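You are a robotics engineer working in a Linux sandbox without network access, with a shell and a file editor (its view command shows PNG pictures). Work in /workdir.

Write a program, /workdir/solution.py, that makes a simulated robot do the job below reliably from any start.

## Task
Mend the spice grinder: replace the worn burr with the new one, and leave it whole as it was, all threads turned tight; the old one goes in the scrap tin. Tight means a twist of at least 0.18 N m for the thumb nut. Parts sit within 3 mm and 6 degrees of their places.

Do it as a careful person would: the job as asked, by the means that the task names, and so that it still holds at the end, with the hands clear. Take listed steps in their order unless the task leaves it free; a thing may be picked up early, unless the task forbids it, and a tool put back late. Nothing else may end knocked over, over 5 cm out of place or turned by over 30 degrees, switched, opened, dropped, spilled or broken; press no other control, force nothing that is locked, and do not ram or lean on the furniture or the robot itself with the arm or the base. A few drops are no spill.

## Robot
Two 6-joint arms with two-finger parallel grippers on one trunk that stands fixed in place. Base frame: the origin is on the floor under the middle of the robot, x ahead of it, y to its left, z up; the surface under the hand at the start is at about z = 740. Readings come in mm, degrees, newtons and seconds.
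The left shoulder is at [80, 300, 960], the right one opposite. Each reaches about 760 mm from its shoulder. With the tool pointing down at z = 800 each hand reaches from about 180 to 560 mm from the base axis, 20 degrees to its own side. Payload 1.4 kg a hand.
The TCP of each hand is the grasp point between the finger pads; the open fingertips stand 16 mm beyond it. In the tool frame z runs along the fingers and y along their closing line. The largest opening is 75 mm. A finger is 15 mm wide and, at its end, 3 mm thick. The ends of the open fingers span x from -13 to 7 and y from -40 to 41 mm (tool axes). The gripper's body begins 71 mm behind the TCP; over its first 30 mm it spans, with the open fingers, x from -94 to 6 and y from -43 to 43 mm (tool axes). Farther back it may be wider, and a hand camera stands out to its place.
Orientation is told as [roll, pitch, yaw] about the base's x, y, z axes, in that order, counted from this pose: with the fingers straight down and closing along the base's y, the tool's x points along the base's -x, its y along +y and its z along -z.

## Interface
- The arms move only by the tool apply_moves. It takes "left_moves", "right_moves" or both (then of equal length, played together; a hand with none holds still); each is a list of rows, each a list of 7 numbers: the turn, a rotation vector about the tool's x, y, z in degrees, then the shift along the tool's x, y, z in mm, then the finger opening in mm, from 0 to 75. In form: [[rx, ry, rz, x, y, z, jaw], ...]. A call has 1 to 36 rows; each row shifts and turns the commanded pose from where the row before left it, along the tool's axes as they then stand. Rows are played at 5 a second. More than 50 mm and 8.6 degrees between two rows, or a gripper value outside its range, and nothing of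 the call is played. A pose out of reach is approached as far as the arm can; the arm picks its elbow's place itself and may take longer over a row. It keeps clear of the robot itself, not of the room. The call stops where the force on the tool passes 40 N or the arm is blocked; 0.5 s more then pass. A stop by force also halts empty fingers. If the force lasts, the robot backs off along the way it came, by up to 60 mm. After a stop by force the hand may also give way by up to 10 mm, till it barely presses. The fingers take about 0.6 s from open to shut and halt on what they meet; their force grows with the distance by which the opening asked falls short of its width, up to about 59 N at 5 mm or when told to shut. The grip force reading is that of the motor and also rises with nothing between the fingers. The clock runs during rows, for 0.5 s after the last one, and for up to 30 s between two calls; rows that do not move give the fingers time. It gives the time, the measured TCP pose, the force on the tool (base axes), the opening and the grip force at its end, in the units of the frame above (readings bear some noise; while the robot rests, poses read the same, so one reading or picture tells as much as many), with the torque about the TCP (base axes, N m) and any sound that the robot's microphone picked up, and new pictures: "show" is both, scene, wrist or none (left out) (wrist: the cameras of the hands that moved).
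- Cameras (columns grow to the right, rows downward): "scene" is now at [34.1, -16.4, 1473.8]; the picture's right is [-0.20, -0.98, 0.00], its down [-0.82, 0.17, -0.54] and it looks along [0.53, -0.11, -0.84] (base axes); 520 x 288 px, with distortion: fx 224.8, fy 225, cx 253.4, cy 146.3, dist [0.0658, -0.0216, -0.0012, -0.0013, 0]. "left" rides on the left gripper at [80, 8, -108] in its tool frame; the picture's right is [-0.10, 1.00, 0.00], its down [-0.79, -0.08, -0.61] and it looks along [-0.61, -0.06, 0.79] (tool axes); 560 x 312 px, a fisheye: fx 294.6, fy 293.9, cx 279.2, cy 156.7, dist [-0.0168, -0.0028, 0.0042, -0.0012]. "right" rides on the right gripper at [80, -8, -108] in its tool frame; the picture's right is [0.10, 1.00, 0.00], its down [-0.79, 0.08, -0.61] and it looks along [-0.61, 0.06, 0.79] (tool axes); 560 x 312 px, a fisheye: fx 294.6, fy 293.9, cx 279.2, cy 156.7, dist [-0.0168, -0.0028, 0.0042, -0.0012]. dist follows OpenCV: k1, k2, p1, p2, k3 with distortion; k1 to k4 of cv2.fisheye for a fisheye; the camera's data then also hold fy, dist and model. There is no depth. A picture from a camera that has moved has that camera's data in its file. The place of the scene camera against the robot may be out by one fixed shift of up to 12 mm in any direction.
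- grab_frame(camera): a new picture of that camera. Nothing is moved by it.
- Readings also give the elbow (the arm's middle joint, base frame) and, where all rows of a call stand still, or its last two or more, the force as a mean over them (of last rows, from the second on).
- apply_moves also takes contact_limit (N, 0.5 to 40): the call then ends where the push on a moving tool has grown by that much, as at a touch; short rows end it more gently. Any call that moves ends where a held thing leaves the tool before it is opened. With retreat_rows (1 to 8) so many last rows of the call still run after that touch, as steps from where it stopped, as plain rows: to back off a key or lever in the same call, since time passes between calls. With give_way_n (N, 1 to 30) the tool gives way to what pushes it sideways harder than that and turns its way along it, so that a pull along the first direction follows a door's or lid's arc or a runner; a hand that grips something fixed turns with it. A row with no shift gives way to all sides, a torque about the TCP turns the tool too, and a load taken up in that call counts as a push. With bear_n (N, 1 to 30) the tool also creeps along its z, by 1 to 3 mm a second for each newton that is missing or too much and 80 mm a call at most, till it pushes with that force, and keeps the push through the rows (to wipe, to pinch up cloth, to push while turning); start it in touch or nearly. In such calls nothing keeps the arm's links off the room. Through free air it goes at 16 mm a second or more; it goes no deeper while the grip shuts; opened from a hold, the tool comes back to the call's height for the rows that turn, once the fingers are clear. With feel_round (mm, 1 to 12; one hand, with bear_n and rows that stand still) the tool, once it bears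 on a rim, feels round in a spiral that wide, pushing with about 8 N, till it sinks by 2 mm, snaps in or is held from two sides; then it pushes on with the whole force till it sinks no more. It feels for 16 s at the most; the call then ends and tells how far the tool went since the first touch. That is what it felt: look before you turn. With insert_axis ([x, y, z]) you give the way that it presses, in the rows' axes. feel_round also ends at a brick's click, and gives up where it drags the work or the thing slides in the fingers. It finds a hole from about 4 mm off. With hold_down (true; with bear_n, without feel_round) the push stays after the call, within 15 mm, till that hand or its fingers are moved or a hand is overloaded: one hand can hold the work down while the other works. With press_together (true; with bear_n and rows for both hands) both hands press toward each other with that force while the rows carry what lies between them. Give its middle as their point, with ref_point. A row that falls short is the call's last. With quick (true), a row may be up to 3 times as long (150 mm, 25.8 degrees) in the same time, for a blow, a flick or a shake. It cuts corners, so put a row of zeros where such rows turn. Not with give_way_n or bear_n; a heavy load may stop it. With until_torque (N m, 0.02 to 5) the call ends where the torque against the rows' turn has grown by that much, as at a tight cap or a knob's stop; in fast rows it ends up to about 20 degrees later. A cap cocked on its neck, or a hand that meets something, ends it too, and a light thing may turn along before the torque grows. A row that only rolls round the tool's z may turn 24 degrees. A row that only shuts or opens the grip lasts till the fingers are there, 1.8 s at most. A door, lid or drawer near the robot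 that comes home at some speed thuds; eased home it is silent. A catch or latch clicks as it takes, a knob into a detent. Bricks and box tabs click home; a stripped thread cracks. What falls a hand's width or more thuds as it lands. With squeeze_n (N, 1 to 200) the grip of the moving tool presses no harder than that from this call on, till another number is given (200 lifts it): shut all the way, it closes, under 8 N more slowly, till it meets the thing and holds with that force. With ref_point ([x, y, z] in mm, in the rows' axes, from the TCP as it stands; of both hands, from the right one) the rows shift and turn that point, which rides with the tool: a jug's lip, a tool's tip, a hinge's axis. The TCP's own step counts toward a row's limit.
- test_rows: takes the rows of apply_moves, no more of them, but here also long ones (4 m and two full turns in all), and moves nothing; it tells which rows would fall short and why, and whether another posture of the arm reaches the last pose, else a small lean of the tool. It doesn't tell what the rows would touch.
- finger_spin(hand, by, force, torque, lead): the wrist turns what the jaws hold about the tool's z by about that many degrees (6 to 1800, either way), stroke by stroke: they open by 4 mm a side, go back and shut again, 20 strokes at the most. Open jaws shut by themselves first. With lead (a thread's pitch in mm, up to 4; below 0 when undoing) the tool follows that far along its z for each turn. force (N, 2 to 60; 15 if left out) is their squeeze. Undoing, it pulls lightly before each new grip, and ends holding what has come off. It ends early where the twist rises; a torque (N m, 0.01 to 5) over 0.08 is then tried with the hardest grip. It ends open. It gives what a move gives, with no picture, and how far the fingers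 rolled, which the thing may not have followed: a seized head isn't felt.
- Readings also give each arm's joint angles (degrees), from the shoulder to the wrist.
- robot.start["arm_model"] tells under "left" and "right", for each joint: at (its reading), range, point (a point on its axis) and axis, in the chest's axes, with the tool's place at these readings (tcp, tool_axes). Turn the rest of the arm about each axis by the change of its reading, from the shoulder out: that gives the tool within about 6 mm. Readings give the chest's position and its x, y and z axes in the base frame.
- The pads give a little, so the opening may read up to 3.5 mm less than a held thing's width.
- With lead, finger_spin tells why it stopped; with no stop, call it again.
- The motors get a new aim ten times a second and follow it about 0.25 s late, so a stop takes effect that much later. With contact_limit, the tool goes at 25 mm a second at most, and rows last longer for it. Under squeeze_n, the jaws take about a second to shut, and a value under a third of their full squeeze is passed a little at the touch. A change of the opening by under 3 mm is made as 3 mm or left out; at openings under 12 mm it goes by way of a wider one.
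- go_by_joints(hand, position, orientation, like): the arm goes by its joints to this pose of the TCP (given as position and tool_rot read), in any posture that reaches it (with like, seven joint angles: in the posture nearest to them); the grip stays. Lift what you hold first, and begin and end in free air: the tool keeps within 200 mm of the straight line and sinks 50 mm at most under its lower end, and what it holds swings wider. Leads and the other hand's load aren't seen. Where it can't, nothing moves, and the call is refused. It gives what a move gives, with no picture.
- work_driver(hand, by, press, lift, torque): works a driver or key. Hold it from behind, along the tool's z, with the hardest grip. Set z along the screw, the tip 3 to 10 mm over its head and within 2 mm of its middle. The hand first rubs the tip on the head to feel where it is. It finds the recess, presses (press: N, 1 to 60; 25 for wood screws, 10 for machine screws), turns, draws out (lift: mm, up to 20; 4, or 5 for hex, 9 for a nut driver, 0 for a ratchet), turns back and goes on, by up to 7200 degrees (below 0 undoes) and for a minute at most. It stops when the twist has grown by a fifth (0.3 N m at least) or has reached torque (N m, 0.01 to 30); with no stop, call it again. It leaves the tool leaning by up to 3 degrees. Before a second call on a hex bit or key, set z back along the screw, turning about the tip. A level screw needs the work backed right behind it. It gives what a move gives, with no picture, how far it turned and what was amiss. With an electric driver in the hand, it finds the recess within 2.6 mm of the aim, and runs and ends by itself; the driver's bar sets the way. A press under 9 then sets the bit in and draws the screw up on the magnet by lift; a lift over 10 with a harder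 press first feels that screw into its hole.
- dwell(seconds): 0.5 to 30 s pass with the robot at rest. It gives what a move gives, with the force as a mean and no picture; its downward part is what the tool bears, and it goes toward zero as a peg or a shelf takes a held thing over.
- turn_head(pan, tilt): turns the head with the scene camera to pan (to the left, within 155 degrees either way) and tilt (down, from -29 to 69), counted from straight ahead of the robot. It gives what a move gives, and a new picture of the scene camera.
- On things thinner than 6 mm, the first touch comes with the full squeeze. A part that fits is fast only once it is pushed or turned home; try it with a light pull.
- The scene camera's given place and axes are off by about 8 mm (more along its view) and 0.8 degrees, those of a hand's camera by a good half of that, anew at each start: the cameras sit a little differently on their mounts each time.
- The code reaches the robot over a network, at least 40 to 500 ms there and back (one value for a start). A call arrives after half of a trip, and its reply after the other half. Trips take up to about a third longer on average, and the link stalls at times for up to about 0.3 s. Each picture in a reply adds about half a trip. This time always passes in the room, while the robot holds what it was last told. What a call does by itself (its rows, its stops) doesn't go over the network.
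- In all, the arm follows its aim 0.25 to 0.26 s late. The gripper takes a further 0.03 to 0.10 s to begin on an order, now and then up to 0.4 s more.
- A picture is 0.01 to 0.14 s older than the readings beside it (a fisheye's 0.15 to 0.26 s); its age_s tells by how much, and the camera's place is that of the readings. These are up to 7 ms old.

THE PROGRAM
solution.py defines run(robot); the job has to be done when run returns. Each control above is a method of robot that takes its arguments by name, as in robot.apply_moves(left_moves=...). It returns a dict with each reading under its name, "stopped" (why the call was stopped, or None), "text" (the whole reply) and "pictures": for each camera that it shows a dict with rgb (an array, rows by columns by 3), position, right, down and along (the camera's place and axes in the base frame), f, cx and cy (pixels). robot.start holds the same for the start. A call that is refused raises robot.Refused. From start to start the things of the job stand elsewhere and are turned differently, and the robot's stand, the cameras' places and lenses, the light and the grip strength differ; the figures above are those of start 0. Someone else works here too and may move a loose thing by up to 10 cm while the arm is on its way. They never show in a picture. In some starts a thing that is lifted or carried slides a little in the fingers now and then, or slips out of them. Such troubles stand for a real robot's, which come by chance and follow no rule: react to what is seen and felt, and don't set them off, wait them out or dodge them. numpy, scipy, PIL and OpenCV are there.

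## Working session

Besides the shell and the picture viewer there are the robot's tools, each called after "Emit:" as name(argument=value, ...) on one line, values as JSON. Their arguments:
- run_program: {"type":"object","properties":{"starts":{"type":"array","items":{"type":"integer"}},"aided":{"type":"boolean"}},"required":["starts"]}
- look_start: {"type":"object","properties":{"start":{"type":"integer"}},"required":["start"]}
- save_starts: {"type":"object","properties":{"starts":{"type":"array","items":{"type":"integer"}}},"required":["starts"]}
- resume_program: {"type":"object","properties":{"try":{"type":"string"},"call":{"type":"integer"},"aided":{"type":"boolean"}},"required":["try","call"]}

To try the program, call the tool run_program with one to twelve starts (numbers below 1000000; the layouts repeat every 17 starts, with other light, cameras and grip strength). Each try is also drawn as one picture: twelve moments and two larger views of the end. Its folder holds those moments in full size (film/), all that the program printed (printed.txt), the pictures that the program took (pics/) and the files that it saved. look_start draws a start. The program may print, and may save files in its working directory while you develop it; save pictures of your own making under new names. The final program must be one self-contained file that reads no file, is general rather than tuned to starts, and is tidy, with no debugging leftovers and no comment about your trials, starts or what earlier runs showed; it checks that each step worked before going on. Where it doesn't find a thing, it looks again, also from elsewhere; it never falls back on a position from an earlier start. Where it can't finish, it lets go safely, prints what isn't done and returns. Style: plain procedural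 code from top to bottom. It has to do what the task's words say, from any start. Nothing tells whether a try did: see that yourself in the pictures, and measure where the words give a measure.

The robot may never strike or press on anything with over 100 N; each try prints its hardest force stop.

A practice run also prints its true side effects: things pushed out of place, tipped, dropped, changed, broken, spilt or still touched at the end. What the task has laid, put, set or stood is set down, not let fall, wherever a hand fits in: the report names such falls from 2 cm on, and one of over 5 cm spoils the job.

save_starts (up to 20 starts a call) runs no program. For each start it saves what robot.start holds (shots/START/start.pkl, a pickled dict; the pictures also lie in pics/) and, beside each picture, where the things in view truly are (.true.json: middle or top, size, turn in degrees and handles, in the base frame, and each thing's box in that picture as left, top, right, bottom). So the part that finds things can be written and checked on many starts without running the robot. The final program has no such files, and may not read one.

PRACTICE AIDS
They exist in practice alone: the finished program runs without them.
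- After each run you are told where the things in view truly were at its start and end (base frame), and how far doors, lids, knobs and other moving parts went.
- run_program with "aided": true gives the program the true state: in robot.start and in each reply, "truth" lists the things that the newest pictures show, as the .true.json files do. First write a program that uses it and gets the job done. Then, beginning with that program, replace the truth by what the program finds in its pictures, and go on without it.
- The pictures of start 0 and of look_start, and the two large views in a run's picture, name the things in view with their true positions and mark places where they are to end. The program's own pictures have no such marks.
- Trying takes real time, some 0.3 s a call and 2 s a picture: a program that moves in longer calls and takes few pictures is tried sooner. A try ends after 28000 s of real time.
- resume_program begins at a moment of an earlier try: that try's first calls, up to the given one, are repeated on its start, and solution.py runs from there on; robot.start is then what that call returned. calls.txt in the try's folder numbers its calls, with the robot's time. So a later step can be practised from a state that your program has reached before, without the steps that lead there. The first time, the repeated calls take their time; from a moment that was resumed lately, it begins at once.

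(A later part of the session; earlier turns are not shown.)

```bash
cd /workdir/dev; cat head.txt vis.py arm.py parts.py
```

```text
"""Mends the spice grinder with the right hand: takes it apart, swaps the burr and puts it together again.

All places come from the hand's camera, by fitting the known shapes of the things to the edges in its pictures.
Poses are 4 x 4 matrices in the base frame, in mm; angles are in degrees. "arm" holds what is known about the arm
and its load, "bench" what is known about the things on the table.
"""
import numpy as np
import cv2
from types import SimpleNamespace
from scipy.spatial import ConvexHull
from scipy.spatial.transform import Rotation


def frame(p=(0, 0, 0), R=np.eye(3)):
    T = np.eye(4)
    T[:3, :3], T[:3, 3] = R, p
    return T


def turn(axis, degrees):
    return Rotation.from_euler(axis, degrees, degrees=True).as_matrix()


def apply(T, points):
    return np.asarray(points, float) @ T[:3, :3].T + T[:3, 3]


def unit(v):
    v = np.asarray(v, float)
    return v / np.maximum(np.linalg.norm(v, axis=-1, keepdims=True), 1e-9)


inv = np.linalg.inv


def camera_pose(pic):
    axes = np.column_stack([pic["right"], pic["down"], pic["along"]])
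    return frame(pic["position"], Rotation.from_matrix(axes).as_matrix())


def project(pic, X):
    """Pixels of points given in the camera's frame."""
    k = pic["dist"]
    x, y, z = X[..., 0], X[..., 1], X[..., 2]
    if pic["model"] == "fisheye":
        rho = np.maximum(np.hypot(x, y), 1e-9)
        t = np.arctan2(rho, z)
        t2 = np.minimum(t * t, 2.0)
        s = t * (1 + t2 * (k[0] + t2 * (k[1] + t2 * (k[2] + t2 * k[3])))) / rho
        u, v = x * s, y * s
    else:
        x, y = x / np.maximum(z, 1e-3), y / np.maximum(z, 1e-3)
        r2 = np.minimum(x * x + y * y, 2.5)
        s = 1 + r2 * (k[0] + r2 * (k[1] + r2 * k[4]))
        u = x * s + 2 * k[2] * x * y + k[3] * (r2 + 2 * x * x)
        v = y * s + 2 * k[3] * x * y + k[2] * (r2 + 2 * y * y)
    return np.stack([pic["cx"] + pic["f"] * u, pic["cy"] + pic["fy"] * v], -1)


def rays(pic, pixels):
    """Unit directions, in the camera's frame, through pixels."""
    K = np.array([[pic["f"], 0, pic["cx"]], [0, pic["fy"], pic["cy"]], [0, 0, 1]])
    uv = np.asarray(pixels, float).reshape(-1, 1, 2)
    undo = cv2.fisheye.undistortPoints if pic["model"] == "fisheye" else cv2.undistortPoints
    xy = undo(uv, K, np.asarray(pic["dist"], float)).reshape(-1, 2)
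    return unit(np.column_stack([xy, np.ones(len(xy))]))


def solid(points, colour, creases=True):
    """A convex piece: its bounding planes, and its edges with the two faces that meet there."""
    hull = ConvexHull(points)
    planes = hull.equations
    edges = [(np.delete(hull.simplices[i], k), i, j)
             for i, row in enumerate(hull.neighbors) for k, j in enumerate(row)
             if i < j and planes[i, :3] @ planes[j, :3] < 0.99999]
    ends = hull.points[np.array([e[0] for e in edges])]
    first, second = planes[[e[1] for e in edges], :3], planes[[e[2] for e in edges], :3]
    middle = (hull.min_bound + hull.max_bound) / 2
    return dict(a=ends[:, 0], b=ends[:, 1], n1=first, n2=second, colour=colour,
                faces=hull.points[hull.simplices],
                sharp=((first * second).sum(1) < 0.5) & creases,
                planes=np.unique(planes.round(5), axis=0), middle=middle,
                radius=np.linalg.norm(hull.points - middle, axis=1).max())


def lathe(profile, colour, at=(0, 0), creases=True, sides=40):
    t = np.arange(sides) * 2 * np.pi / sides
    points = [np.column_stack([at[0] + r * np.cos(t), at[1] + r * np.sin(t), np.full(sides, z)])
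              for r, z in profile]
    return solid(np.vstack(points), colour, creases)


def block(low, high, colour, rounding=0.0, creases=True):
    points = []
    steps = np.radians([0, 30, 60, 90])
    octant = np.array([[np.cos(a) * np.cos(b), np.sin(a) * np.cos(b), np.sin(b)] for a in steps for b in steps])
    for side in np.ndindex(2, 2, 2):
        sign = 2 * np.array(side) - 1
        points.append(np.where(side, high, low) + sign * rounding * (octant - 1))
    return solid(np.unique(np.vstack(points).round(4), axis=0), colour, creases)


def hidden(points, eye, solids):
    """Which points lie behind one of the solids as seen from the eye (all in the solids' frame)."""
    way = eye - points
    length = np.linalg.norm(way, axis=1)
    way = way / length[:, None]
    out = np.zeros(len(points), bool)
    for s in solids:
        near = np.flatnonzero(np.linalg.norm(np.cross(s["middle"] - points, way), axis=1) < s["radius"])
        normals, offsets = s["planes"][:, :3], s["planes"][:, 3] + 0.15
        slope = way[near] @ normals.T
        slope[np.abs(slope) < 1e-9] = 1e-9
        t = -(points[near] @ normals.T + offsets) / slope
        enter = np.maximum(np.where(slope < 0, t, -1e9).max(1), 0)
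        leave = np.minimum(np.where(slope > 0, t, 1e9).min(1), length[near])
        out[near] |= enter < leave
    return out


def outline(solids, eye, spacing=0.012):
    """Points along the edges that can show from the eye: place, direction, outward normal, colour."""
    found = []
    for index, s in enumerate(solids):
        if s["colour"] is None:
            continue
        front1, front2 = (((eye - s["a"]) * s[n]).sum(1) > 0 for n in ("n1", "n2"))
        rim = front1 != front2
        use = np.flatnonzero(rim | (front1 & front2 & s["sharp"]))
        a, d = s["a"][use], s["b"][use] - s["a"][use]
        angle = np.linalg.norm(np.cross(unit(a - eye), unit(a + d - eye)), axis=1)
        total = np.concatenate([[0], np.cumsum(angle)])
        marks = np.arange(spacing / 2, total[-1], spacing)
        k = np.searchsorted(total, marks) - 1
        place = a[k] + d[k] * ((marks - total[k]) / angle[k])[:, None]
        found.append(np.column_stack([place, unit(d[k]), unit(s["n1"] + s["n2"])[use][k],
                                      np.where(rim[use][k], s["colour"], 0), np.full(len(k), index)]))
    return np.vstack(found)


def sample(image, uv):
    shape = uv.shape[:-1]
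    flat = uv.reshape(shape[0], -1, 2).astype(np.float32)
    return cv2.remap(image, flat[..., 0], flat[..., 1], cv2.INTER_CUBIC,
                     borderMode=cv2.BORDER_REPLICATE).reshape(*shape, -1)


GREEN, BRASS, STEEL, WHITE, DARK, RED, PALE, WOOD, BORE, OTHER = range(1, 11)
TONES = np.array([[0.33, 0.33, 0.33], [1.0, -1.0, 0.0], [0.5, 0.5, -1.0]], np.float32)


def tones(pic, blur):
    """The picture as brightness and two colour differences, smoothed."""
    if ("tones", blur) not in pic:
        planes = cv2.GaussianBlur(pic["rgb"].astype(np.float32), (0, 0), blur)
        pic["tones", blur] = planes @ TONES.T
    return pic["tones", blur]


def moved(T, step, pivot):
    """T after a shift (mm) and a turn (degrees) about the pivot, both in the outer frame's axes."""
    R = Rotation.from_rotvec(step[3:], degrees=True).as_matrix()
    return frame(pivot + step[:3] - R @ pivot, R) @ T


def visible(solids, T, view, spacing=0.012):
    """The outline of the solids at T that the view can see."""
    pic, C, others = view
    eye = apply(inv(T), C[:3, 3])
    marks = outline(solids, eye, spacing)
    X = apply(inv(C) @ T, marks[:, :3])
    uv = project(pic, X)
    height, width = pic["rgb"].shape[:2]
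    marks = marks[(X[:, 2] > 5) & (uv > 3).all(1) & (uv < [width - 4, height - 4]).all(1)]
    marks = marks[~hidden(marks[:, :3], eye, solids)]
    for other, place in others:
        marks = marks[~hidden(apply(inv(place) @ T, marks[:, :3]), apply(inv(place), C[:3, 3]), other)]
    way = unit(marks[:, :3] - eye)
    aside = unit(np.cross(way, marks[:, 3:6]))
    aside *= np.sign((aside * marks[:, 6:9]).sum(1))[:, None]
    beyond = eye + 3 * (marks[:, :3] + 0.8 * aside - eye)
    for colour in np.unique(marks[marks[:, 9] > 0, 9]):
        alike = np.flatnonzero(marks[:, 9] == colour)
        marks[alike[hidden(beyond[alike], eye, [s for s in solids if s["colour"] == colour])], 9] = 0
    return marks


def in_picture(marks, T, view):
    """Pixels of outline points, with their tangents and outward normals there."""
    pic, C = view[:2]
    M = inv(C) @ T
    uv = project(pic, apply(M, marks[:, :3]))
    along = unit(project(pic, apply(M, marks[:, :3] + 0.2 * marks[:, 3:6])) - uv)
    normal = along[:, ::-1] * [1, -1]
    outward = project(pic, apply(M, marks[:, :3] + 0.2 * marks[:, 6:9])) - uv
    return uv, along, normal * np.where((normal * outward).sum(1) < 0, -1, 1)[:, None]


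def edge_strength(inner, outer):
    """How much a step from the inner to the outer colour looks like an edge."""
    level = 0.5 * (inner[..., 0] + outer[..., 0]) + 30
    step = np.linalg.norm(outer - inner, axis=-1) / level
    return step ** 2 / (step ** 2 + 0.12 ** 2)


def edges_near(pic, uv, along, normal, reach):
    """Along each normal: the offsets of the edges within reach, and how well each fits."""
    s = np.arange(-reach - 2, reach + 2.01, 0.5)
    line = uv[:, None] + s[None, :, None] * normal[:, None]
    image = tones(pic, 0.6)
    profile = sum(sample(image, line + k * along[:, None]) for k in (-1.5, 0, 1.5)) / 3
    slope = np.linalg.norm(profile[:, 5:-1] - profile[:, 1:-5], axis=2)
    before, here, after = slope[:, :-2], slope[:, 1:-1], slope[:, 2:]
    peak = (here > before) & (here >= after)
    shift = 0.25 * (before - after) / np.minimum(before - 2 * here + after, -1e-6)
    strength = edge_strength(profile[:, 1:-7], profile[:, 7:-1]) * peak
    return s[4:-4] + np.clip(shift, -0.3, 0.3), strength


def refine(solids, T0, spread, views, pivot=None, start=None, widths=(3, 2, 1.3, 0.8, 0.6)):
    """Fits the pose of the solids to the edges in the views, starting from a belief about it.

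    spread is the covariance of that belief (mm and degrees about the pivot).
    Returns the pose, the share of the outline that lies on edges, and the covariance of the pose."""
    pivot = T0[:3, 3] if pivot is None else pivot
    x = np.zeros(6) if start is None else np.array(start, float)
    belief = inv(spread)
    info, share = belief, 0.0
    for width in widths:
        T = moved(T0, x, pivot)
        seen = []
        for view in views:
            marks = visible(solids, T, view)
            if len(marks):
                uv, along, normal = in_picture(marks, T, view)
                seen.append((view, marks, uv, normal, *edges_near(view[0], uv, along, normal, 2.5 * width + 1)))
        if not seen:
            return T, 0.0, spread
        for _ in range(4):
            poses = [moved(T0, x + d, pivot) for d in np.vstack([np.zeros(6), 0.01 * np.eye(6)])]
            info, pull, hits, count = belief.copy(), -belief @ x, 0.0, 0
            for view, marks, uv, normal, offset, strength in seen:
                d = [((project(view[0], apply(inv(view[1]) @ P, marks[:, :3])) - uv) * normal).sum(1) for P in poses]
                J = (np.array(d[1:]) - d[0]).T / 0.01
                miss = offset - d[0][:, None]
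                like = strength * np.exp(-0.5 * (miss / width) ** 2)
                total = like.sum(1)
                weight = total / (total + 0.15) * np.where(marks[:, 9] > 0, 1, 0.3) / (2 * width) ** 2
                info += J.T @ (J * weight[:, None])
                pull += J.T @ (weight * (like * miss).sum(1) / (total + 1e-9))
                hits, count = hits + like.max(1)[marks[:, 9] > 0].sum(), count + (marks[:, 9] > 0).sum()
            x += np.linalg.solve(info, pull)
            share = hits / max(count, 1)
    return moved(T0, x, pivot), share, inv(info)


def search(solids, T0, spread, views, pivot=None, tries=4000, keep=4):
    """Like refine, for a vague belief: tries many poses and refines the best few."""
    pivot = T0[:3, 3] if pivot is None else pivot
    root = np.linalg.cholesky(spread)
    random = np.random.default_rng(0)
    seen = [(view, visible(solids, T0, view, 0.03)) for view in views]
    seen = [(view, marks[marks[:, 9] > 0]) for view, marks in seen if (marks[:, 9] > 0).any()]
    if not seen:
        return T0, 0.0, spread

    def scores(z, blur):
        x = z @ root.T
        R = Rotation.from_rotvec(x[:, 3:], degrees=True).as_matrix()
        total, count = 0, 0
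        for view, marks in seen:
            pic, C = view[:2]
            points = (apply(T0, marks[:, :3]) - pivot) @ R.transpose(0, 2, 1) + (pivot + x[:, :3])[:, None]
            uv = project(pic, apply(inv(C), points))
            gap = 1.2 * blur * in_picture(marks, T0, view)[2]
            image = tones(pic, blur)
            total = total + edge_strength(sample(image, uv - gap), sample(image, uv + gap)).sum(1)
            count += len(marks)
        return total / count - 0.002 * (z * z).sum(1)

    z = 1.2 * random.standard_normal((tries, 6))
    for blur, jitter in ((3.0, 0.3), (2.0, 0.15), (1.4, 0.07)):
        z = z[np.argsort(-scores(z, blur))[:tries // 100]]
        z = np.vstack([z, np.repeat(z, 40, axis=0) + jitter * random.standard_normal((40 * len(z), 6))])
    z = z[np.argsort(-scores(z, 1.0))]
    picked = [z[0]]
    for candidate in z[1:400]:
        if len(picked) < keep and min(np.linalg.norm(candidate - p) for p in picked) > 0.8:
            picked.append(candidate)
    fits = [refine(solids, T0, spread, views, pivot, root @ p) for p in picked]
    return max(fits, key=lambda fit: fit[1])


def doubt(shift, tilt):
    return np.diag(np.concatenate([np.broadcast_to(shift, 3), np.broadcast_to(tilt, 3)]).astype(float) ** 2)
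from vis import *
import dbg
from dbg import log

DOWN = np.diag([-1.0, 1.0, -1.0])
JOINT_RANGE = np.array([[-148, 173], [-88, 118], [22, 175], [-88, 88], [2, 178], [-118, 118]], float)
WRIST = np.array([-44.0, 0.0, -166.3])
UPPER_ARM, FOREARM = np.array([0.0, 0.0, 264.0]), np.array([245.0, 0.0, 60.0])


class Trouble(Exception):
    """A step did not work. Its arguments say why, and which things have to be looked for anew."""


def shoulder(hand):
    side = 1 if hand == "right" else -1
    return side, np.array([60.0, -300.0 * side, 960.0])


def forward(hand, q):
    """The tool's pose at these joint angles."""
    side, base = shoulder(hand)
    tilt = turn("y", q[1] + q[2] + q[3] - 180)
    wrist = tilt @ turn("x", -side * (q[4] - 90)) @ turn("z", -side * q[5])
    p = [20, 0, 0] + turn("y", q[1]) @ UPPER_ARM + turn("y", q[1] + q[2] - 90) @ FOREARM
    p += tilt @ [0, 0, -74] + wrist @ WRIST
    swing = turn("z", side * q[0])
    return frame(base + swing @ p, swing @ wrist @ DOWN)


def backward(hand, T):
    """The joint angles for a pose of the tool, or None if it is out of reach."""
    side, base = shoulder(hand)
    wrist = apply(T, WRIST) - base
    swing = np.degrees(np.arctan2(wrist[1], wrist[0]))
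    tilt, lean, roll = Rotation.from_matrix(turn("z", -swing) @ T[:3, :3] @ DOWN).as_euler("YXZ", degrees=True)
    x, _, z = turn("z", -swing) @ wrist + turn("y", tilt) @ [0, 0, 74] - [20, 0, 0]
    upper, fore = np.linalg.norm(UPPER_ARM), np.linalg.norm(FOREARM)
    cosine = (x * x + z * z - upper ** 2 - fore ** 2) / (2 * upper * fore)
    if abs(cosine) > 1:
        return None
    bend = np.arccos(cosine)
    lift = np.degrees(np.arctan2(x, z) - np.arctan2(fore * np.sin(bend), upper + fore * cosine))
    elbow = np.degrees(bend + np.arctan2(FOREARM[2], FOREARM[0]))
    return np.array([side * swing, lift, elbow, tilt + 180 - lift - elbow, 90 - side * lean, -side * roll])


def read_pose(reply, hand):
    R = Rotation.from_euler("xyz", reply[hand + "_tool_rot"], degrees=True).as_matrix()
    return frame(reply[hand + "_position"], R @ DOWN)


def new_arm(robot, hand):
    """What is known about the arm: its aim and readings, their errors, and what it holds."""
    aim = read_pose(robot.start, hand)
    return SimpleNamespace(robot=robot, hand=hand, reply=robot.start, aim=aim, q=backward(hand, aim),
                           jaw=75.0, width=robot.start[hand + "_grip_width"], held=None, grip=None, span=None,
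                           side=np.ones(6), bias=np.zeros(6), empty_bias=None, offset=np.zeros(6), shift=np.zeros(3),
                           eye=inv(aim) @ camera_pose(robot.start["pictures"][hand]))


def tool_pose(arm, q=None):
    """Where the tool truly is at these readings."""
    return frame(arm.shift) @ forward(arm.hand, (arm.q if q is None else q) + arm.offset)


def readings_for(arm, T):
    q = backward(arm.hand, frame(-arm.shift) @ T)
    return None if q is None else q - arm.offset


def reachable(arm, T, margin=5):
    """Whether the joints stay that many degrees inside their range, and the camera clear of the robot's stand."""
    q, eye = readings_for(arm, T), (T @ arm.eye)[:3, 3]
    if q is None or (eye[0] < 192 + 2 * margin and eye[2] < 940):
        return False
    return min((q - JOINT_RANGE[:, 0]).min(), (JOINT_RANGE[:, 1] - q).min()) > margin


def gap(A, B):
    """The shift and the turn, in the outer frame's axes, that lead from B to A."""
    turned = Rotation.from_matrix(A[:3, :3] @ B[:3, :3].T).as_rotvec(degrees=True)
    return np.concatenate([A[:3, 3] - B[:3, 3], turned])


def line(A, B, step, turn_step=6.5):
    """Poses along the straight way from A to B, without A."""
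    way = gap(B, A)
    count = int(max(np.linalg.norm(way[:3]) / step, np.linalg.norm(way[3:]) / turn_step)) + 1
    return [moved(A, way * k / count, A[:3, 3]) for k in range(1, count + 1)]


def friction(q):
    """By how many degrees each joint trails its aim when it turns."""
    return np.array([0.33, max(0.35, 0.65 + 0.95 * np.sin(np.radians(q[1]))), 0.87, 0.72, 0.65, 0.66])


def play(arm, aims, rest=0, **options):
    """Sends the tool's aim through these poses, one a row, and takes the readings."""
    rows = []
    for aim in aims:
        for T in line(arm.aim, aim, 48, 8.4):
            step = gap(inv(arm.aim) @ T, np.eye(4))
            rows.append([*map(float, step[3:]), *map(float, step[:3]), float(arm.jaw)])
            arm.aim = T
    rows += [[0, 0, 0, 0, 0, 0, float(arm.jaw)]] * rest
    for first in range(0, len(rows), 36):
        arm.reply = arm.robot.apply_moves(**{arm.hand + "_moves": rows[first:first + 36]}, **options)
        arm.q = backward(arm.hand, read_pose(arm.reply, arm.hand))
        arm.width = arm.reply[arm.hand + "_grip_width"]
        dbg.trace(arm, rows[first:first + 36], first + 36 >= len(rows), backward(arm.hand, arm.aim))
        if arm.reply["stopped"] or "out of reach" in arm.reply["text"]:
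            log("STOPPED", arm.reply["stopped"], arm.reply["text"][-400:].replace("\n", " | "))
            arm.aim = read_pose(arm.reply, arm.hand)
            raise Trouble("the arm was stopped (%s)" % arm.reply["stopped"])


def force(arm):
    return np.array(arm.reply.get(arm.hand + "_mean force") or arm.reply[arm.hand + "_contact_force"])


def follow(arm, poses, rest=3, free=True):
    """Leads the tool through true poses, aiming each joint ahead by what its friction holds back.

    After a move through free air, what the joints still lag teaches the sag under the present load."""
    here, before = arm.q.copy(), arm.q
    lead = backward(arm.hand, arm.aim) - here
    run, aims = np.zeros(6), []
    for T in poses:
        if not reachable(arm, T, -2):
            raise Trouble("a place is out of the arm's reach")
        step = readings_for(arm, T) - here
        step[np.abs(step) < 0.06] = 0
        here += step
        arm.side = np.where(step == 0, arm.side, np.sign(step))
        run = np.where(step * run < 0, step, run + step)
        lead = np.where(step == 0, lead, arm.bias + arm.side * friction(here))
        aims.append(forward(arm.hand, here + lead))
    play(arm, aims, rest)
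    if free and force(arm)[2] < 5:
        late = np.clip(here - arm.q, -1.5, 1.5)
        sure = (run != 0) & ((np.abs(run) > 1) & (np.abs(arm.q - before) > 0.1) | (late * run < 0))
        arm.bias += sure * (late - np.clip(0.5 * late, -0.15, 0.15))


def move(arm, T, step=5, **options):
    follow(arm, line(tool_pose(arm), T, step), **options)


def settle(arm, T, tolerance, point=(0, 0, 0)):
    """Brings a point of the tool to where it lies at T, creeping with the elbow and the wrist, in free air."""
    if np.linalg.norm(gap(T, tool_pose(arm))[:3]) > 4:
        move(arm, T)
    weight, slack = np.array([1, 1, 0.5]), np.zeros(6)
    for _ in range(6):
        here, before = apply(tool_pose(arm), point), arm.q
        miss = weight * (apply(T, point) - here)
        if np.linalg.norm(miss) < tolerance:
            break
        J = np.array([weight * (apply(tool_pose(arm, arm.q + d), point) - here) for d in 0.1 * np.eye(6)]).T / 0.1
        options = []
        for joints in ([3], [4], [2], [3, 4], [2, 4], [2, 3], [2, 3, 4]):
            step = np.zeros(6)
            step[joints] = np.linalg.solve(J[:, joints].T @ J[:, joints] + 0.5 * np.eye(len(joints)), J[:, joints].T @ miss)
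            options.append((np.linalg.norm(J @ step - miss) + 0.15 * len(joints) + 0.2 * (step * arm.side < 0).sum(), step))
        step = min(options, key=lambda option: option[0])[1]
        way = np.sign(step)
        slack = np.where(way == -arm.side, 1.35 * friction(arm.q), slack)
        arm.side = np.where(way == 0, arm.side, way)
        play(arm, [forward(arm.hand, backward(arm.hand, arm.aim) + 0.9 * step + way * slack)], 2)
        slack = np.where((way != 0) & (way * (arm.q - before) < 0.3 * np.abs(step)), 0.12, 0)
    log("  settle", _, apply(tool_pose(arm), point) - apply(T, point))
from arm import *

TABLE = 740.0
SEAT = {"worn burr": 72.0, "new burr": 72.0, "ring": 72.0, "hopper": 78.0, "crank": 152.0, "nut": 166.0}
SHAFT_TOP = 176.0
PAD = np.array([1.0, 0.0, 11.0])


def finger(side, slider):
    tip = [(7.1, 0, 16), (7.1, 2.8, 16), (-5.5, 0, 16.3), (-5.5, 2, 16.3)]
    middle = [(7.1, 0, -9.7), (7.1, 7, -9.7), (-24.1, 0, -9.7), (-24.1, 2, -9.7)]
    root = [(7.1, 0, -51.4), (7.1, 23.9, -51.4), (-51, 0, -51.4), (-51, 2, -51.4)]
    mount = [(x, y, z) for x in (7.2, -60) for y in (0, 25) for z in (-51, -72)]
    pieces = [(tip + middle, DARK), (middle + root, DARK), (mount, None)]
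    if slider:
        pieces.append(([(x, y, z) for x in (7, -20) for y in (-34.7, 20.6) for z in (-62.6, -75)], DARK))
    return [solid(np.array(points) * [1, side, 1], colour, False) for points, colour in pieces]


FINGERS = {1: finger(1, False), -1: finger(-1, True)}
PALM = [block((-94, -45, -130), (6, 45, -71.5), None), block((-62, -45, -72), (-22, 45, -61), None)]
WRIST_AND_CAMERA = [block((-90, -45, -260), (2, 45, -130), None), block((62, -30, -150), (108, 14, -112), None)]


def shifted(piece, by):
    planes = piece["planes"].copy()
    planes[:, 3] -= planes[:, :3] @ by
    return dict(piece, planes=planes, **{key: piece[key] + by for key in ("a", "b", "middle", "faces")})


def gripper(width):
    return PALM + [shifted(piece, np.array([0, side * width / 2, 0])) for side in FINGERS for piece in FINGERS[side]]


def hole(radius, z):
    """The mouth of a bore in the top of a part at that height, or in its underside at zero."""
    return lathe([(radius, z - 0.2), (radius, z + 0.05)] if z else [(radius, -0.05), (radius, 0.2)], BORE, creases=False)


def burr(colour):
    return [lathe([(16.6, 0), (16.6, 10), (9.4, 23.7)], colour, creases=False), hole(5.9, 23.7), hole(5.9, 0)]


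SQUARE = [(a * half, b * half, z) for half, z in ((3.9, 151.7), (3.9, 163), (2.75, 165.5)) for a in (-1, 1) for b in (-1, 1)]
BASE = [block((-62, -62, 2.4), (62, 62, 14.4), GREEN, 4),
        block((-49.6, -49.6, 13.4), (49.6, 49.6, 64.4), OTHER, creases=False),
        block((-55.3, -55.3, 63.4), (55.3, 55.3, 72), GREEN, 4.1),
        lathe([(26.9, 72), (26.9, 77.5)], GREEN, creases=False),
        block((-8, -75, 15), (8, -50, 45), None),
        lathe([(5.45, 72), (5.45, 151.7)], STEEL, creases=False, sides=24),
        solid(np.array(SQUARE), STEEL, False),
        lathe([(2.7, 164.5), (2.7, SHAFT_TOP)], STEEL, creases=False, sides=24)]
BASE += [lathe([(3.8, 72), (3.5, 73)], BRASS, (x, y), False, 16) for x in (-42.5, 42.5) for y in (-42.5, 42.5)]
SHAPE = {
    "nut": [lathe([(7.6, 0), (7.6, 6)], BRASS, creases=False), lathe([(12.8, 5), (12.8, 17)], BRASS),
            hole(3.3, 17), hole(3.3, 0)],
    "crank": [block((-10.8, -10.8, 0), (10.8, 10.8, 14.1), GREEN),
              block((5, -5.9, 0.2), (75.8, 5.9, 5.8), GREEN, 1.5),
              lathe([(6, 5.8), (10.8, 22), (11.5, 27), (11.2, 32), (9.5, 34.8), (6.5, 36)], None, (68.5, 0), False, 24)],
    "hopper": [lathe([(26.85, -0.5), (26.85, 25.8)], BRASS, creases=False),
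               lathe([(26.85, 25.8), (45, 55.9)], BRASS),
               lathe([(9.6, 42), (9.6, 74.1)], BRASS)],
    "ring": [lathe([(22.8, 0), (22.8, 28.5)], OTHER, creases=False),
             lathe([(22.8, 28.5), (21.7, 29.8)], STEEL, creases=False), hole(18.1, 29.8)],
    "worn burr": burr(DARK),
    "new burr": burr(WHITE),
    "tin": [block((-53, -43, 0), (53, 43, 2), RED)]
           + [block((x - 1.2, -43, 0), (x + 1.2, 43, 28), RED) for x in (-53.8, 53.8)]
           + [block((-53, y - 1.2, 0), (53, y + 1.2, 28), RED) for y in (-43.8, 43.8)],
    "board": [block((-50, -55, 0), (50, 55, 10), PALE)]}

# The tilts at which a round part can lie on a table, and the same for the crank as turns about its x and y.
RESTS = {"nut": (0, 90, 180), "ring": (0, 90, 180), "hopper": (0, 72, 153), "crank": (0, 90, 180),
         "worn burr": (0, 118, 90, 180, 28), "new burr": (0, 118, 90, 180, 28)}
CRANK_RESTS = ((0, 0), (90, 0), (-90, 0), (180, -15))


def raised(T, by):
    return frame([0, 0, by]) @ T


def seated(name):
    return [shifted(piece, np.array([0, 0, SEAT[name]])) for piece in SHAPE[name]]


def corners(solids):
    return np.unique(np.vstack([s["faces"].reshape(-1, 3) for s in solids]), axis=0)


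def skin(solids, spacing=12):
    """Points spread over the faces of the solids, with all their corners."""
    count = int(100 / spacing)
    shares = np.array([(i, j, count - i - j) for i in range(count + 1) for j in range(count + 1 - i)]) / count
    points = (shares @ np.vstack([s["faces"] for s in solids])).reshape(-1, 3)
    return np.vstack([corners(solids), points[np.unique((points / spacing).round(), axis=0, return_index=True)[1]]])


def clearance(points, things):
    """About how far the points stay from the things, each a list of solids with its pose."""
    least = 100.0
    for solids, T in things:
        local = apply(inv(T), points)
        for s in solids:
            near = local[np.linalg.norm(local - s["middle"], axis=1) < s["radius"] + least]
            if len(near):
                least = min(least, (near @ s["planes"][:, :3].T + s["planes"][:, 3]).max(1).min())
    return least
```

```bash
cd /workdir/dev; cat find.py way.py
```

```text
from parts import *

# Brightness, red against green and green against blue, as logarithms against the table's: mean and spread.
HUES = {GREEN: ((-0.55, -0.48, -0.2), (0.4, 0.11, 0.09)), BRASS: ((-0.45, 0.03, 0.55), (0.45, 0.13, 0.2)),
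        STEEL: ((-0.2, -0.21, -0.17), (0.4, 0.06, 0.06)), WHITE: ((0.45, -0.27, -0.26), (0.3, 0.05, 0.06)),
        DARK: ((-1.1, -0.04, 0.0), (0.25, 0.08, 0.09)), RED: ((-0.4, 0.78, -0.13), (0.35, 0.2, 0.1)),
        PALE: ((0.72, -0.2, -0.06), (0.15, 0.05, 0.06)), WOOD: ((-0.05, 0.0, 0.0), (0.25, 0.05, 0.06))}
TABLE_GRID = np.stack(np.meshgrid(np.arange(220, 780, 5.0), np.arange(-760, 300, 5.0), TABLE, indexing="ij"), -1)[:, :, 0]


def pixels_of(view, points):
    """Where points of the room show in a view; those behind the camera land outside the picture."""
    X = apply(inv(view[1]), points)
    return np.where(X[..., 2:] > 5, project(view[0], X), -10)


def pick(image, uv):
    """The values of an image at these pixels, and zero outside it."""
    u, v = np.round(uv[..., 0]).astype(int), np.round(uv[..., 1]).astype(int)
    height, width = image.shape
    return image[v.clip(0, height - 1), u.clip(0, width - 1)] * ((u >= 0) & (u < width) & (v >= 0) & (v < height))


def paint(view, items, value):
    """An image of things in a view, each piece drawn over those before it with the value for its colour."""
    image = np.zeros(view[0]["rgb"].shape[:2], np.uint8)
    for solids, T in items:
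        for s in solids:
            X = apply(inv(view[1]) @ T, np.vstack([s["a"], s["b"], (s["a"] + s["b"]) / 2]))
            if (X[:, 2] > 5).any():
                outline_uv = project(view[0], X[X[:, 2] > 5]).round().astype(np.int32)
                cv2.fillConvexPoly(image, cv2.convexHull(outline_uv), value(s["colour"]))
    return image


def grown(mask, by):
    return cv2.dilate(mask.astype(np.uint8), cv2.getStructuringElement(cv2.MORPH_ELLIPSE, (2 * by + 1, 2 * by + 1))) > 0


def colours_of(shape):
    """The colours by which a shape is told from the rest."""
    colours = {s["colour"] for s in shape} & set(HUES)
    return colours & {GREEN, BRASS} or ({STEEL, WHITE} if colours & {STEEL, WHITE} else colours)


def likeness(view, colours):
    """How much each pixel looks like one of the colours, and where neither the hand nor a known thing can mislead."""
    pic, hand, known = view[0], view[2][:1], view[2][1:]
    hand = grown(paint(view, hand, lambda colour: 1), 3)
    uv = pixels_of(view, TABLE_GRID[16:76, 30:190].reshape(-1, 3))
    uv = uv[pick(~hand & (paint(view, known, lambda colour: 1) == 0), uv)].round().astype(int)
    logs = np.log(cv2.GaussianBlur(pic["rgb"].astype(np.float32), (0, 0), 0.8) + 10)
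    if len(uv) < 20:
        return np.zeros(hand.shape), np.zeros_like(hand)
    hue = (logs - np.median(logs[uv[:, 1], uv[:, 0]], axis=0)) @ np.array([[1 / 3, 1 / 3, 1 / 3], [1, -1, 0], [0, 1, -1]]).T
    fits = {colour: np.exp(-0.5 * (((hue - mean) / spread) ** 2).sum(2)) for colour, (mean, spread) in HUES.items()}
    clear = ~hand & ~grown(paint(view, known, lambda colour: int(colour in colours or colour not in HUES)), 2)
    return sum(fits[colour] for colour in colours) / (sum(fits.values()) + 0.003) * clear, clear


def colour_match(shape, T, views, maps, shifts=np.zeros((1, 3))):
    """For each shift of the pose: how much more the shape's silhouette has its colours than the rim round it."""
    colours, total, seen = colours_of(shape), np.zeros(len(shifts)), 0.0
    for view, (like, clear) in zip(views, maps):
        drawn = paint(view, [([s for s in shape if s["colour"] != BORE], T)], lambda colour: 2 if colour in colours else 1)
        inside, rim = (np.argwhere(mask)[:, ::-1] for mask in (drawn == 2, grown(drawn, 4) & (drawn == 0)))
        if min(len(inside), len(rim)) > 20:
            way = pixels_of(view, T[:3, 3] + shifts) - pixels_of(view, T[:3, 3])
            inside, rim = (uv[::len(uv) // 200 + 1] + way[:, None] for uv in (inside, rim))
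            total += pick(like, inside).mean(1) - 0.7 * pick(like, rim).mean(1)
            seen += pick(clear, inside).mean()
    return total / max(seen, 0.4 * len(views) + 0.2)


def edge_match(shape, T, views):
    """A quick measure of how well the outline lies on edges, when it may slide by some pixels in each view."""
    slides = np.array([(u, v) for u in np.linspace(-9, 9, 13) for v in np.linspace(-9, 9, 13)])
    total, count = 0.0, 1
    for view in views:
        marks = visible(shape, T, view, 0.02)
        if (marks[:, 9] > 0).any():
            uv, _, normal = in_picture(marks[marks[:, 9] > 0], T, view)
            inner, outer = (sample(tones(view[0], 1.2), uv + slides[:, None] + side * normal) for side in (-1.5, 1.5))
            total, count = total + edge_strength(inner, outer).sum(1).max(), count + len(uv)
    return total / count


def likely_spots(shape, views, maps):
    """The places on the table where the views agree on a patch of the shape's colours and size, the best first."""
    size = np.ptp(corners(shape), axis=0)
    uvs = [pixels_of(view, TABLE_GRID + [0, 0, size[2] / 2]) for view in views]
    like, clear = (sum(pick(pair[k], uv) for pair, uv in zip(maps, uvs)) for k in (0, 1))
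    above, width = like / np.maximum(clear, min(len(views), 1.5)), size[:2].min() / 5
    patch = cv2.GaussianBlur(above, (0, 0), 0.3 * width) - cv2.GaussianBlur(above, (0, 0), 0.9 * width)
    peaks = np.flatnonzero((patch == cv2.dilate(patch, np.ones((7, 7)))) & (patch > 0.02))
    return list(TABLE_GRID.reshape(-1, 3)[peaks[np.argsort(-patch.ravel()[peaks])]])


def resting_turns(name):
    """The orientations in which a thing may be met."""
    yaws = [turn("z", yaw) for yaw in range(0, 360, 15)]
    if name == "crank":
        return [yaw @ turn("xy", rest) for rest in CRANK_RESTS for yaw in yaws]
    if name in RESTS:
        return [yaw @ turn("y", tilt) for tilt in RESTS[name] for yaw in (yaws if tilt % 180 else yaws[:1])]
    return yaws if name == "grinder" else yaws[:12]


def best_pose(shape, turns, spots, views, maps, spread):
    """Tries the shape in each orientation round each spot. Gives the pose that fits best, and how well from 0 to 1."""
    points, tried = corners(shape), []
    steps = np.linspace(-1, 1, 13) * (12 + 0.15 * np.ptp(points, axis=0).max())
    shifts = np.array([(x, y, 0) for x in steps for y in steps])
    for R in turns:
        low, high, placed = (points @ R.T).min(0), (points @ R.T).max(0), []
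        for spot in spots:
            T = frame(spot - [(low[0] + high[0]) / 2, (low[1] + high[1]) / 2, low[2]], R)
            match = colour_match(shape, T, views, maps, shifts)
            placed.append((max(match.max(), 0), frame(shifts[match.argmax()]) @ T))
        tried += [(match * edge_match(shape, T, views) ** 2, T) for match, T in sorted(placed, key=lambda one: -one[0])[:2]]
    fits = [(np.eye(4), 0.0)]
    for first, T in sorted(tried, key=lambda one: -one[0])[:8]:
        pivot = apply(T, points.mean(0))
        T = refine(shape, T, spread, views, pivot)[0]
        counts = [len(visible(shape, T, view)) for view in views]
        share = sum(count * refine(shape, T, doubt(2.5, 1), [view], pivot)[1] for view, count in zip(views, counts)) / (sum(counts) + 1)
        fits.append((T, np.sqrt(share * max(colour_match(shape, T, views, maps)[0], 0))))
        log("    try %.2f -> share %.2f all %.2f" % (first, share, fits[-1][1]), T[:3, 3], T[:3, 2])
    return max(fits, key=lambda fit: fit[1])
from find import *
from functools import lru_cache


def tool_at(p, pitch, yaw):
    """The tool's pose with the closing line level and the fingers leaning ahead by pitch."""
    return frame(p, turn("z", yaw) @ turn("y", -pitch) @ DOWN)


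def wrapped(angle):
    return (angle + 180) % 360 - 180


def heading(v):
    return np.degrees(np.arctan2(v[1], v[0]))


def bearing(arm, p):
    return heading(p - shoulder(arm.hand)[1])


def distance(arm, p):
    return np.linalg.norm((p - shoulder(arm.hand)[1])[:2])


def polar(arm, radius, angle, z):
    base = shoulder(arm.hand)[1]
    return np.array([base[0], base[1], z]) + turn("z", angle) @ [radius, 0, 0]


def yaw_of(T):
    return heading(T[:3, 1]) - 90


def tilt_of(T):
    return np.degrees(np.arccos(np.clip(T[2, 2], -1, 1)))


def upright(T):
    return frame(T[:3, 3], turn("z", yaw_of(T)))


def facing(arm, p, pitch, side, back, height):
    """A pose of the tool that far before and above a point, turned by side from the arm's bearing to it."""
    yaw = bearing(arm, p) + side
    return tool_at(p + turn("z", yaw) @ [-back, 0, height], pitch, yaw)


def grinder_shape(bench, without=()):
    return BASE + [piece for name in bench.fitted if name not in without for piece in seated(name)]


def things(bench, without=()):
    """All that is known to stand on the table, as solids with their poses."""
    loose = [(SHAPE[name], T) for name, T in bench.places.items() if name not in without]
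    return loose + ([] if bench.grinder is None or "grinder" in without else [(grinder_shape(bench, without), bench.grinder)])


@lru_cache
def hand_skin(width):
    return np.vstack([skin(gripper(width) + WRIST_AND_CAMERA), skin([s for s in gripper(width) if s["colour"]], 5)])


@lru_cache
def part_skin(name):
    return skin(SHAPE[name], 8)


def hand_points(arm):
    """Points on the hand and on what it holds, in the tool's frame."""
    points = hand_skin(round(max(arm.jaw, arm.width)))
    return np.vstack([points, apply(arm.grip, part_skin(arm.held))]) if arm.held else points


def room(points, T, others):
    """How far the points of the hand at this pose stay from the table and from the other things."""
    placed = apply(T, points)
    return min(placed[:, 2].min() - TABLE, clearance(placed, others))


def is_free(arm, bench, poses, margin):
    """Whether the hand can take all these poses with that much room round it."""
    points, others = hand_points(arm), things(bench)
    return all(reachable(arm, T, 3) for T in poses) and all(room(points, T, others) > margin for T in poses)


def by_joints(arm, A, B):
    """Poses from A to B on the way along which all joints turn evenly."""
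    a, b = readings_for(arm, A), readings_for(arm, B)
    count = int((np.abs(b - a) / [4, 4, 5, 6, 6, 7]).max()) + 1
    return [tool_pose(arm, a + (b - a) * k / count) for k in range(1, count + 1)]


def way_out(arm, T, level, radius):
    """Poses from T straight up to that level, as far as the arm reaches, and then back to that distance from its base."""
    way = [T]
    while True:
        T = way[-1]
        up, back = raised(T, 20), frame(turn("z", bearing(arm, T[:3, 3])) @ [-20, 0, 0]) @ T
        if T[2, 3] < level and reachable(arm, up, 4):
            way.append(up)
        elif distance(arm, T[:3, 3]) > radius and reachable(arm, back, 4):
            way.append(back)
        else:
            return way


def travel(arm, bench, goal):
    """Goes to a pose by the lowest way that stays clear of the things on the table."""
    start = tool_pose(arm)
    far = abs(bearing(arm, goal[:3, 3]) - bearing(arm, start[:3, 3])) > 12
    points, others = hand_points(arm), things(bench)
    for margin in (20, 10):
        for level in np.arange(min(start[2, 3], goal[2, 3]), 1080, 20):
            out, back = (way_out(arm, T, level, 490 if far else 800) for T in (start, goal))
            aloft = [tool_at(polar(arm, 330, bearing(arm, T[:3, 3]), level), 25, bearing(arm, T[:3, 3])) for T in (start, goal)]
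            for via in ([], aloft) if level > 1000 else ([],):
                stops = [out[-1]] + via + [back[-1]]
                across = [T for A, B in zip(stops, stops[1:]) for T in by_joints(arm, A, B)]
                if is_free(arm, bench, across, margin) and all(room(points, T, others) > 2 for T in out[2:] + back[2:]):
                    log("  travel", margin, int(level), len(via), goal[:3, 3], len(out), len(across), len(back))
                    return follow(arm, out[1:] + across + back[::-1][1:], 5)
    raise Trouble("there is no clear way for the hand")
```

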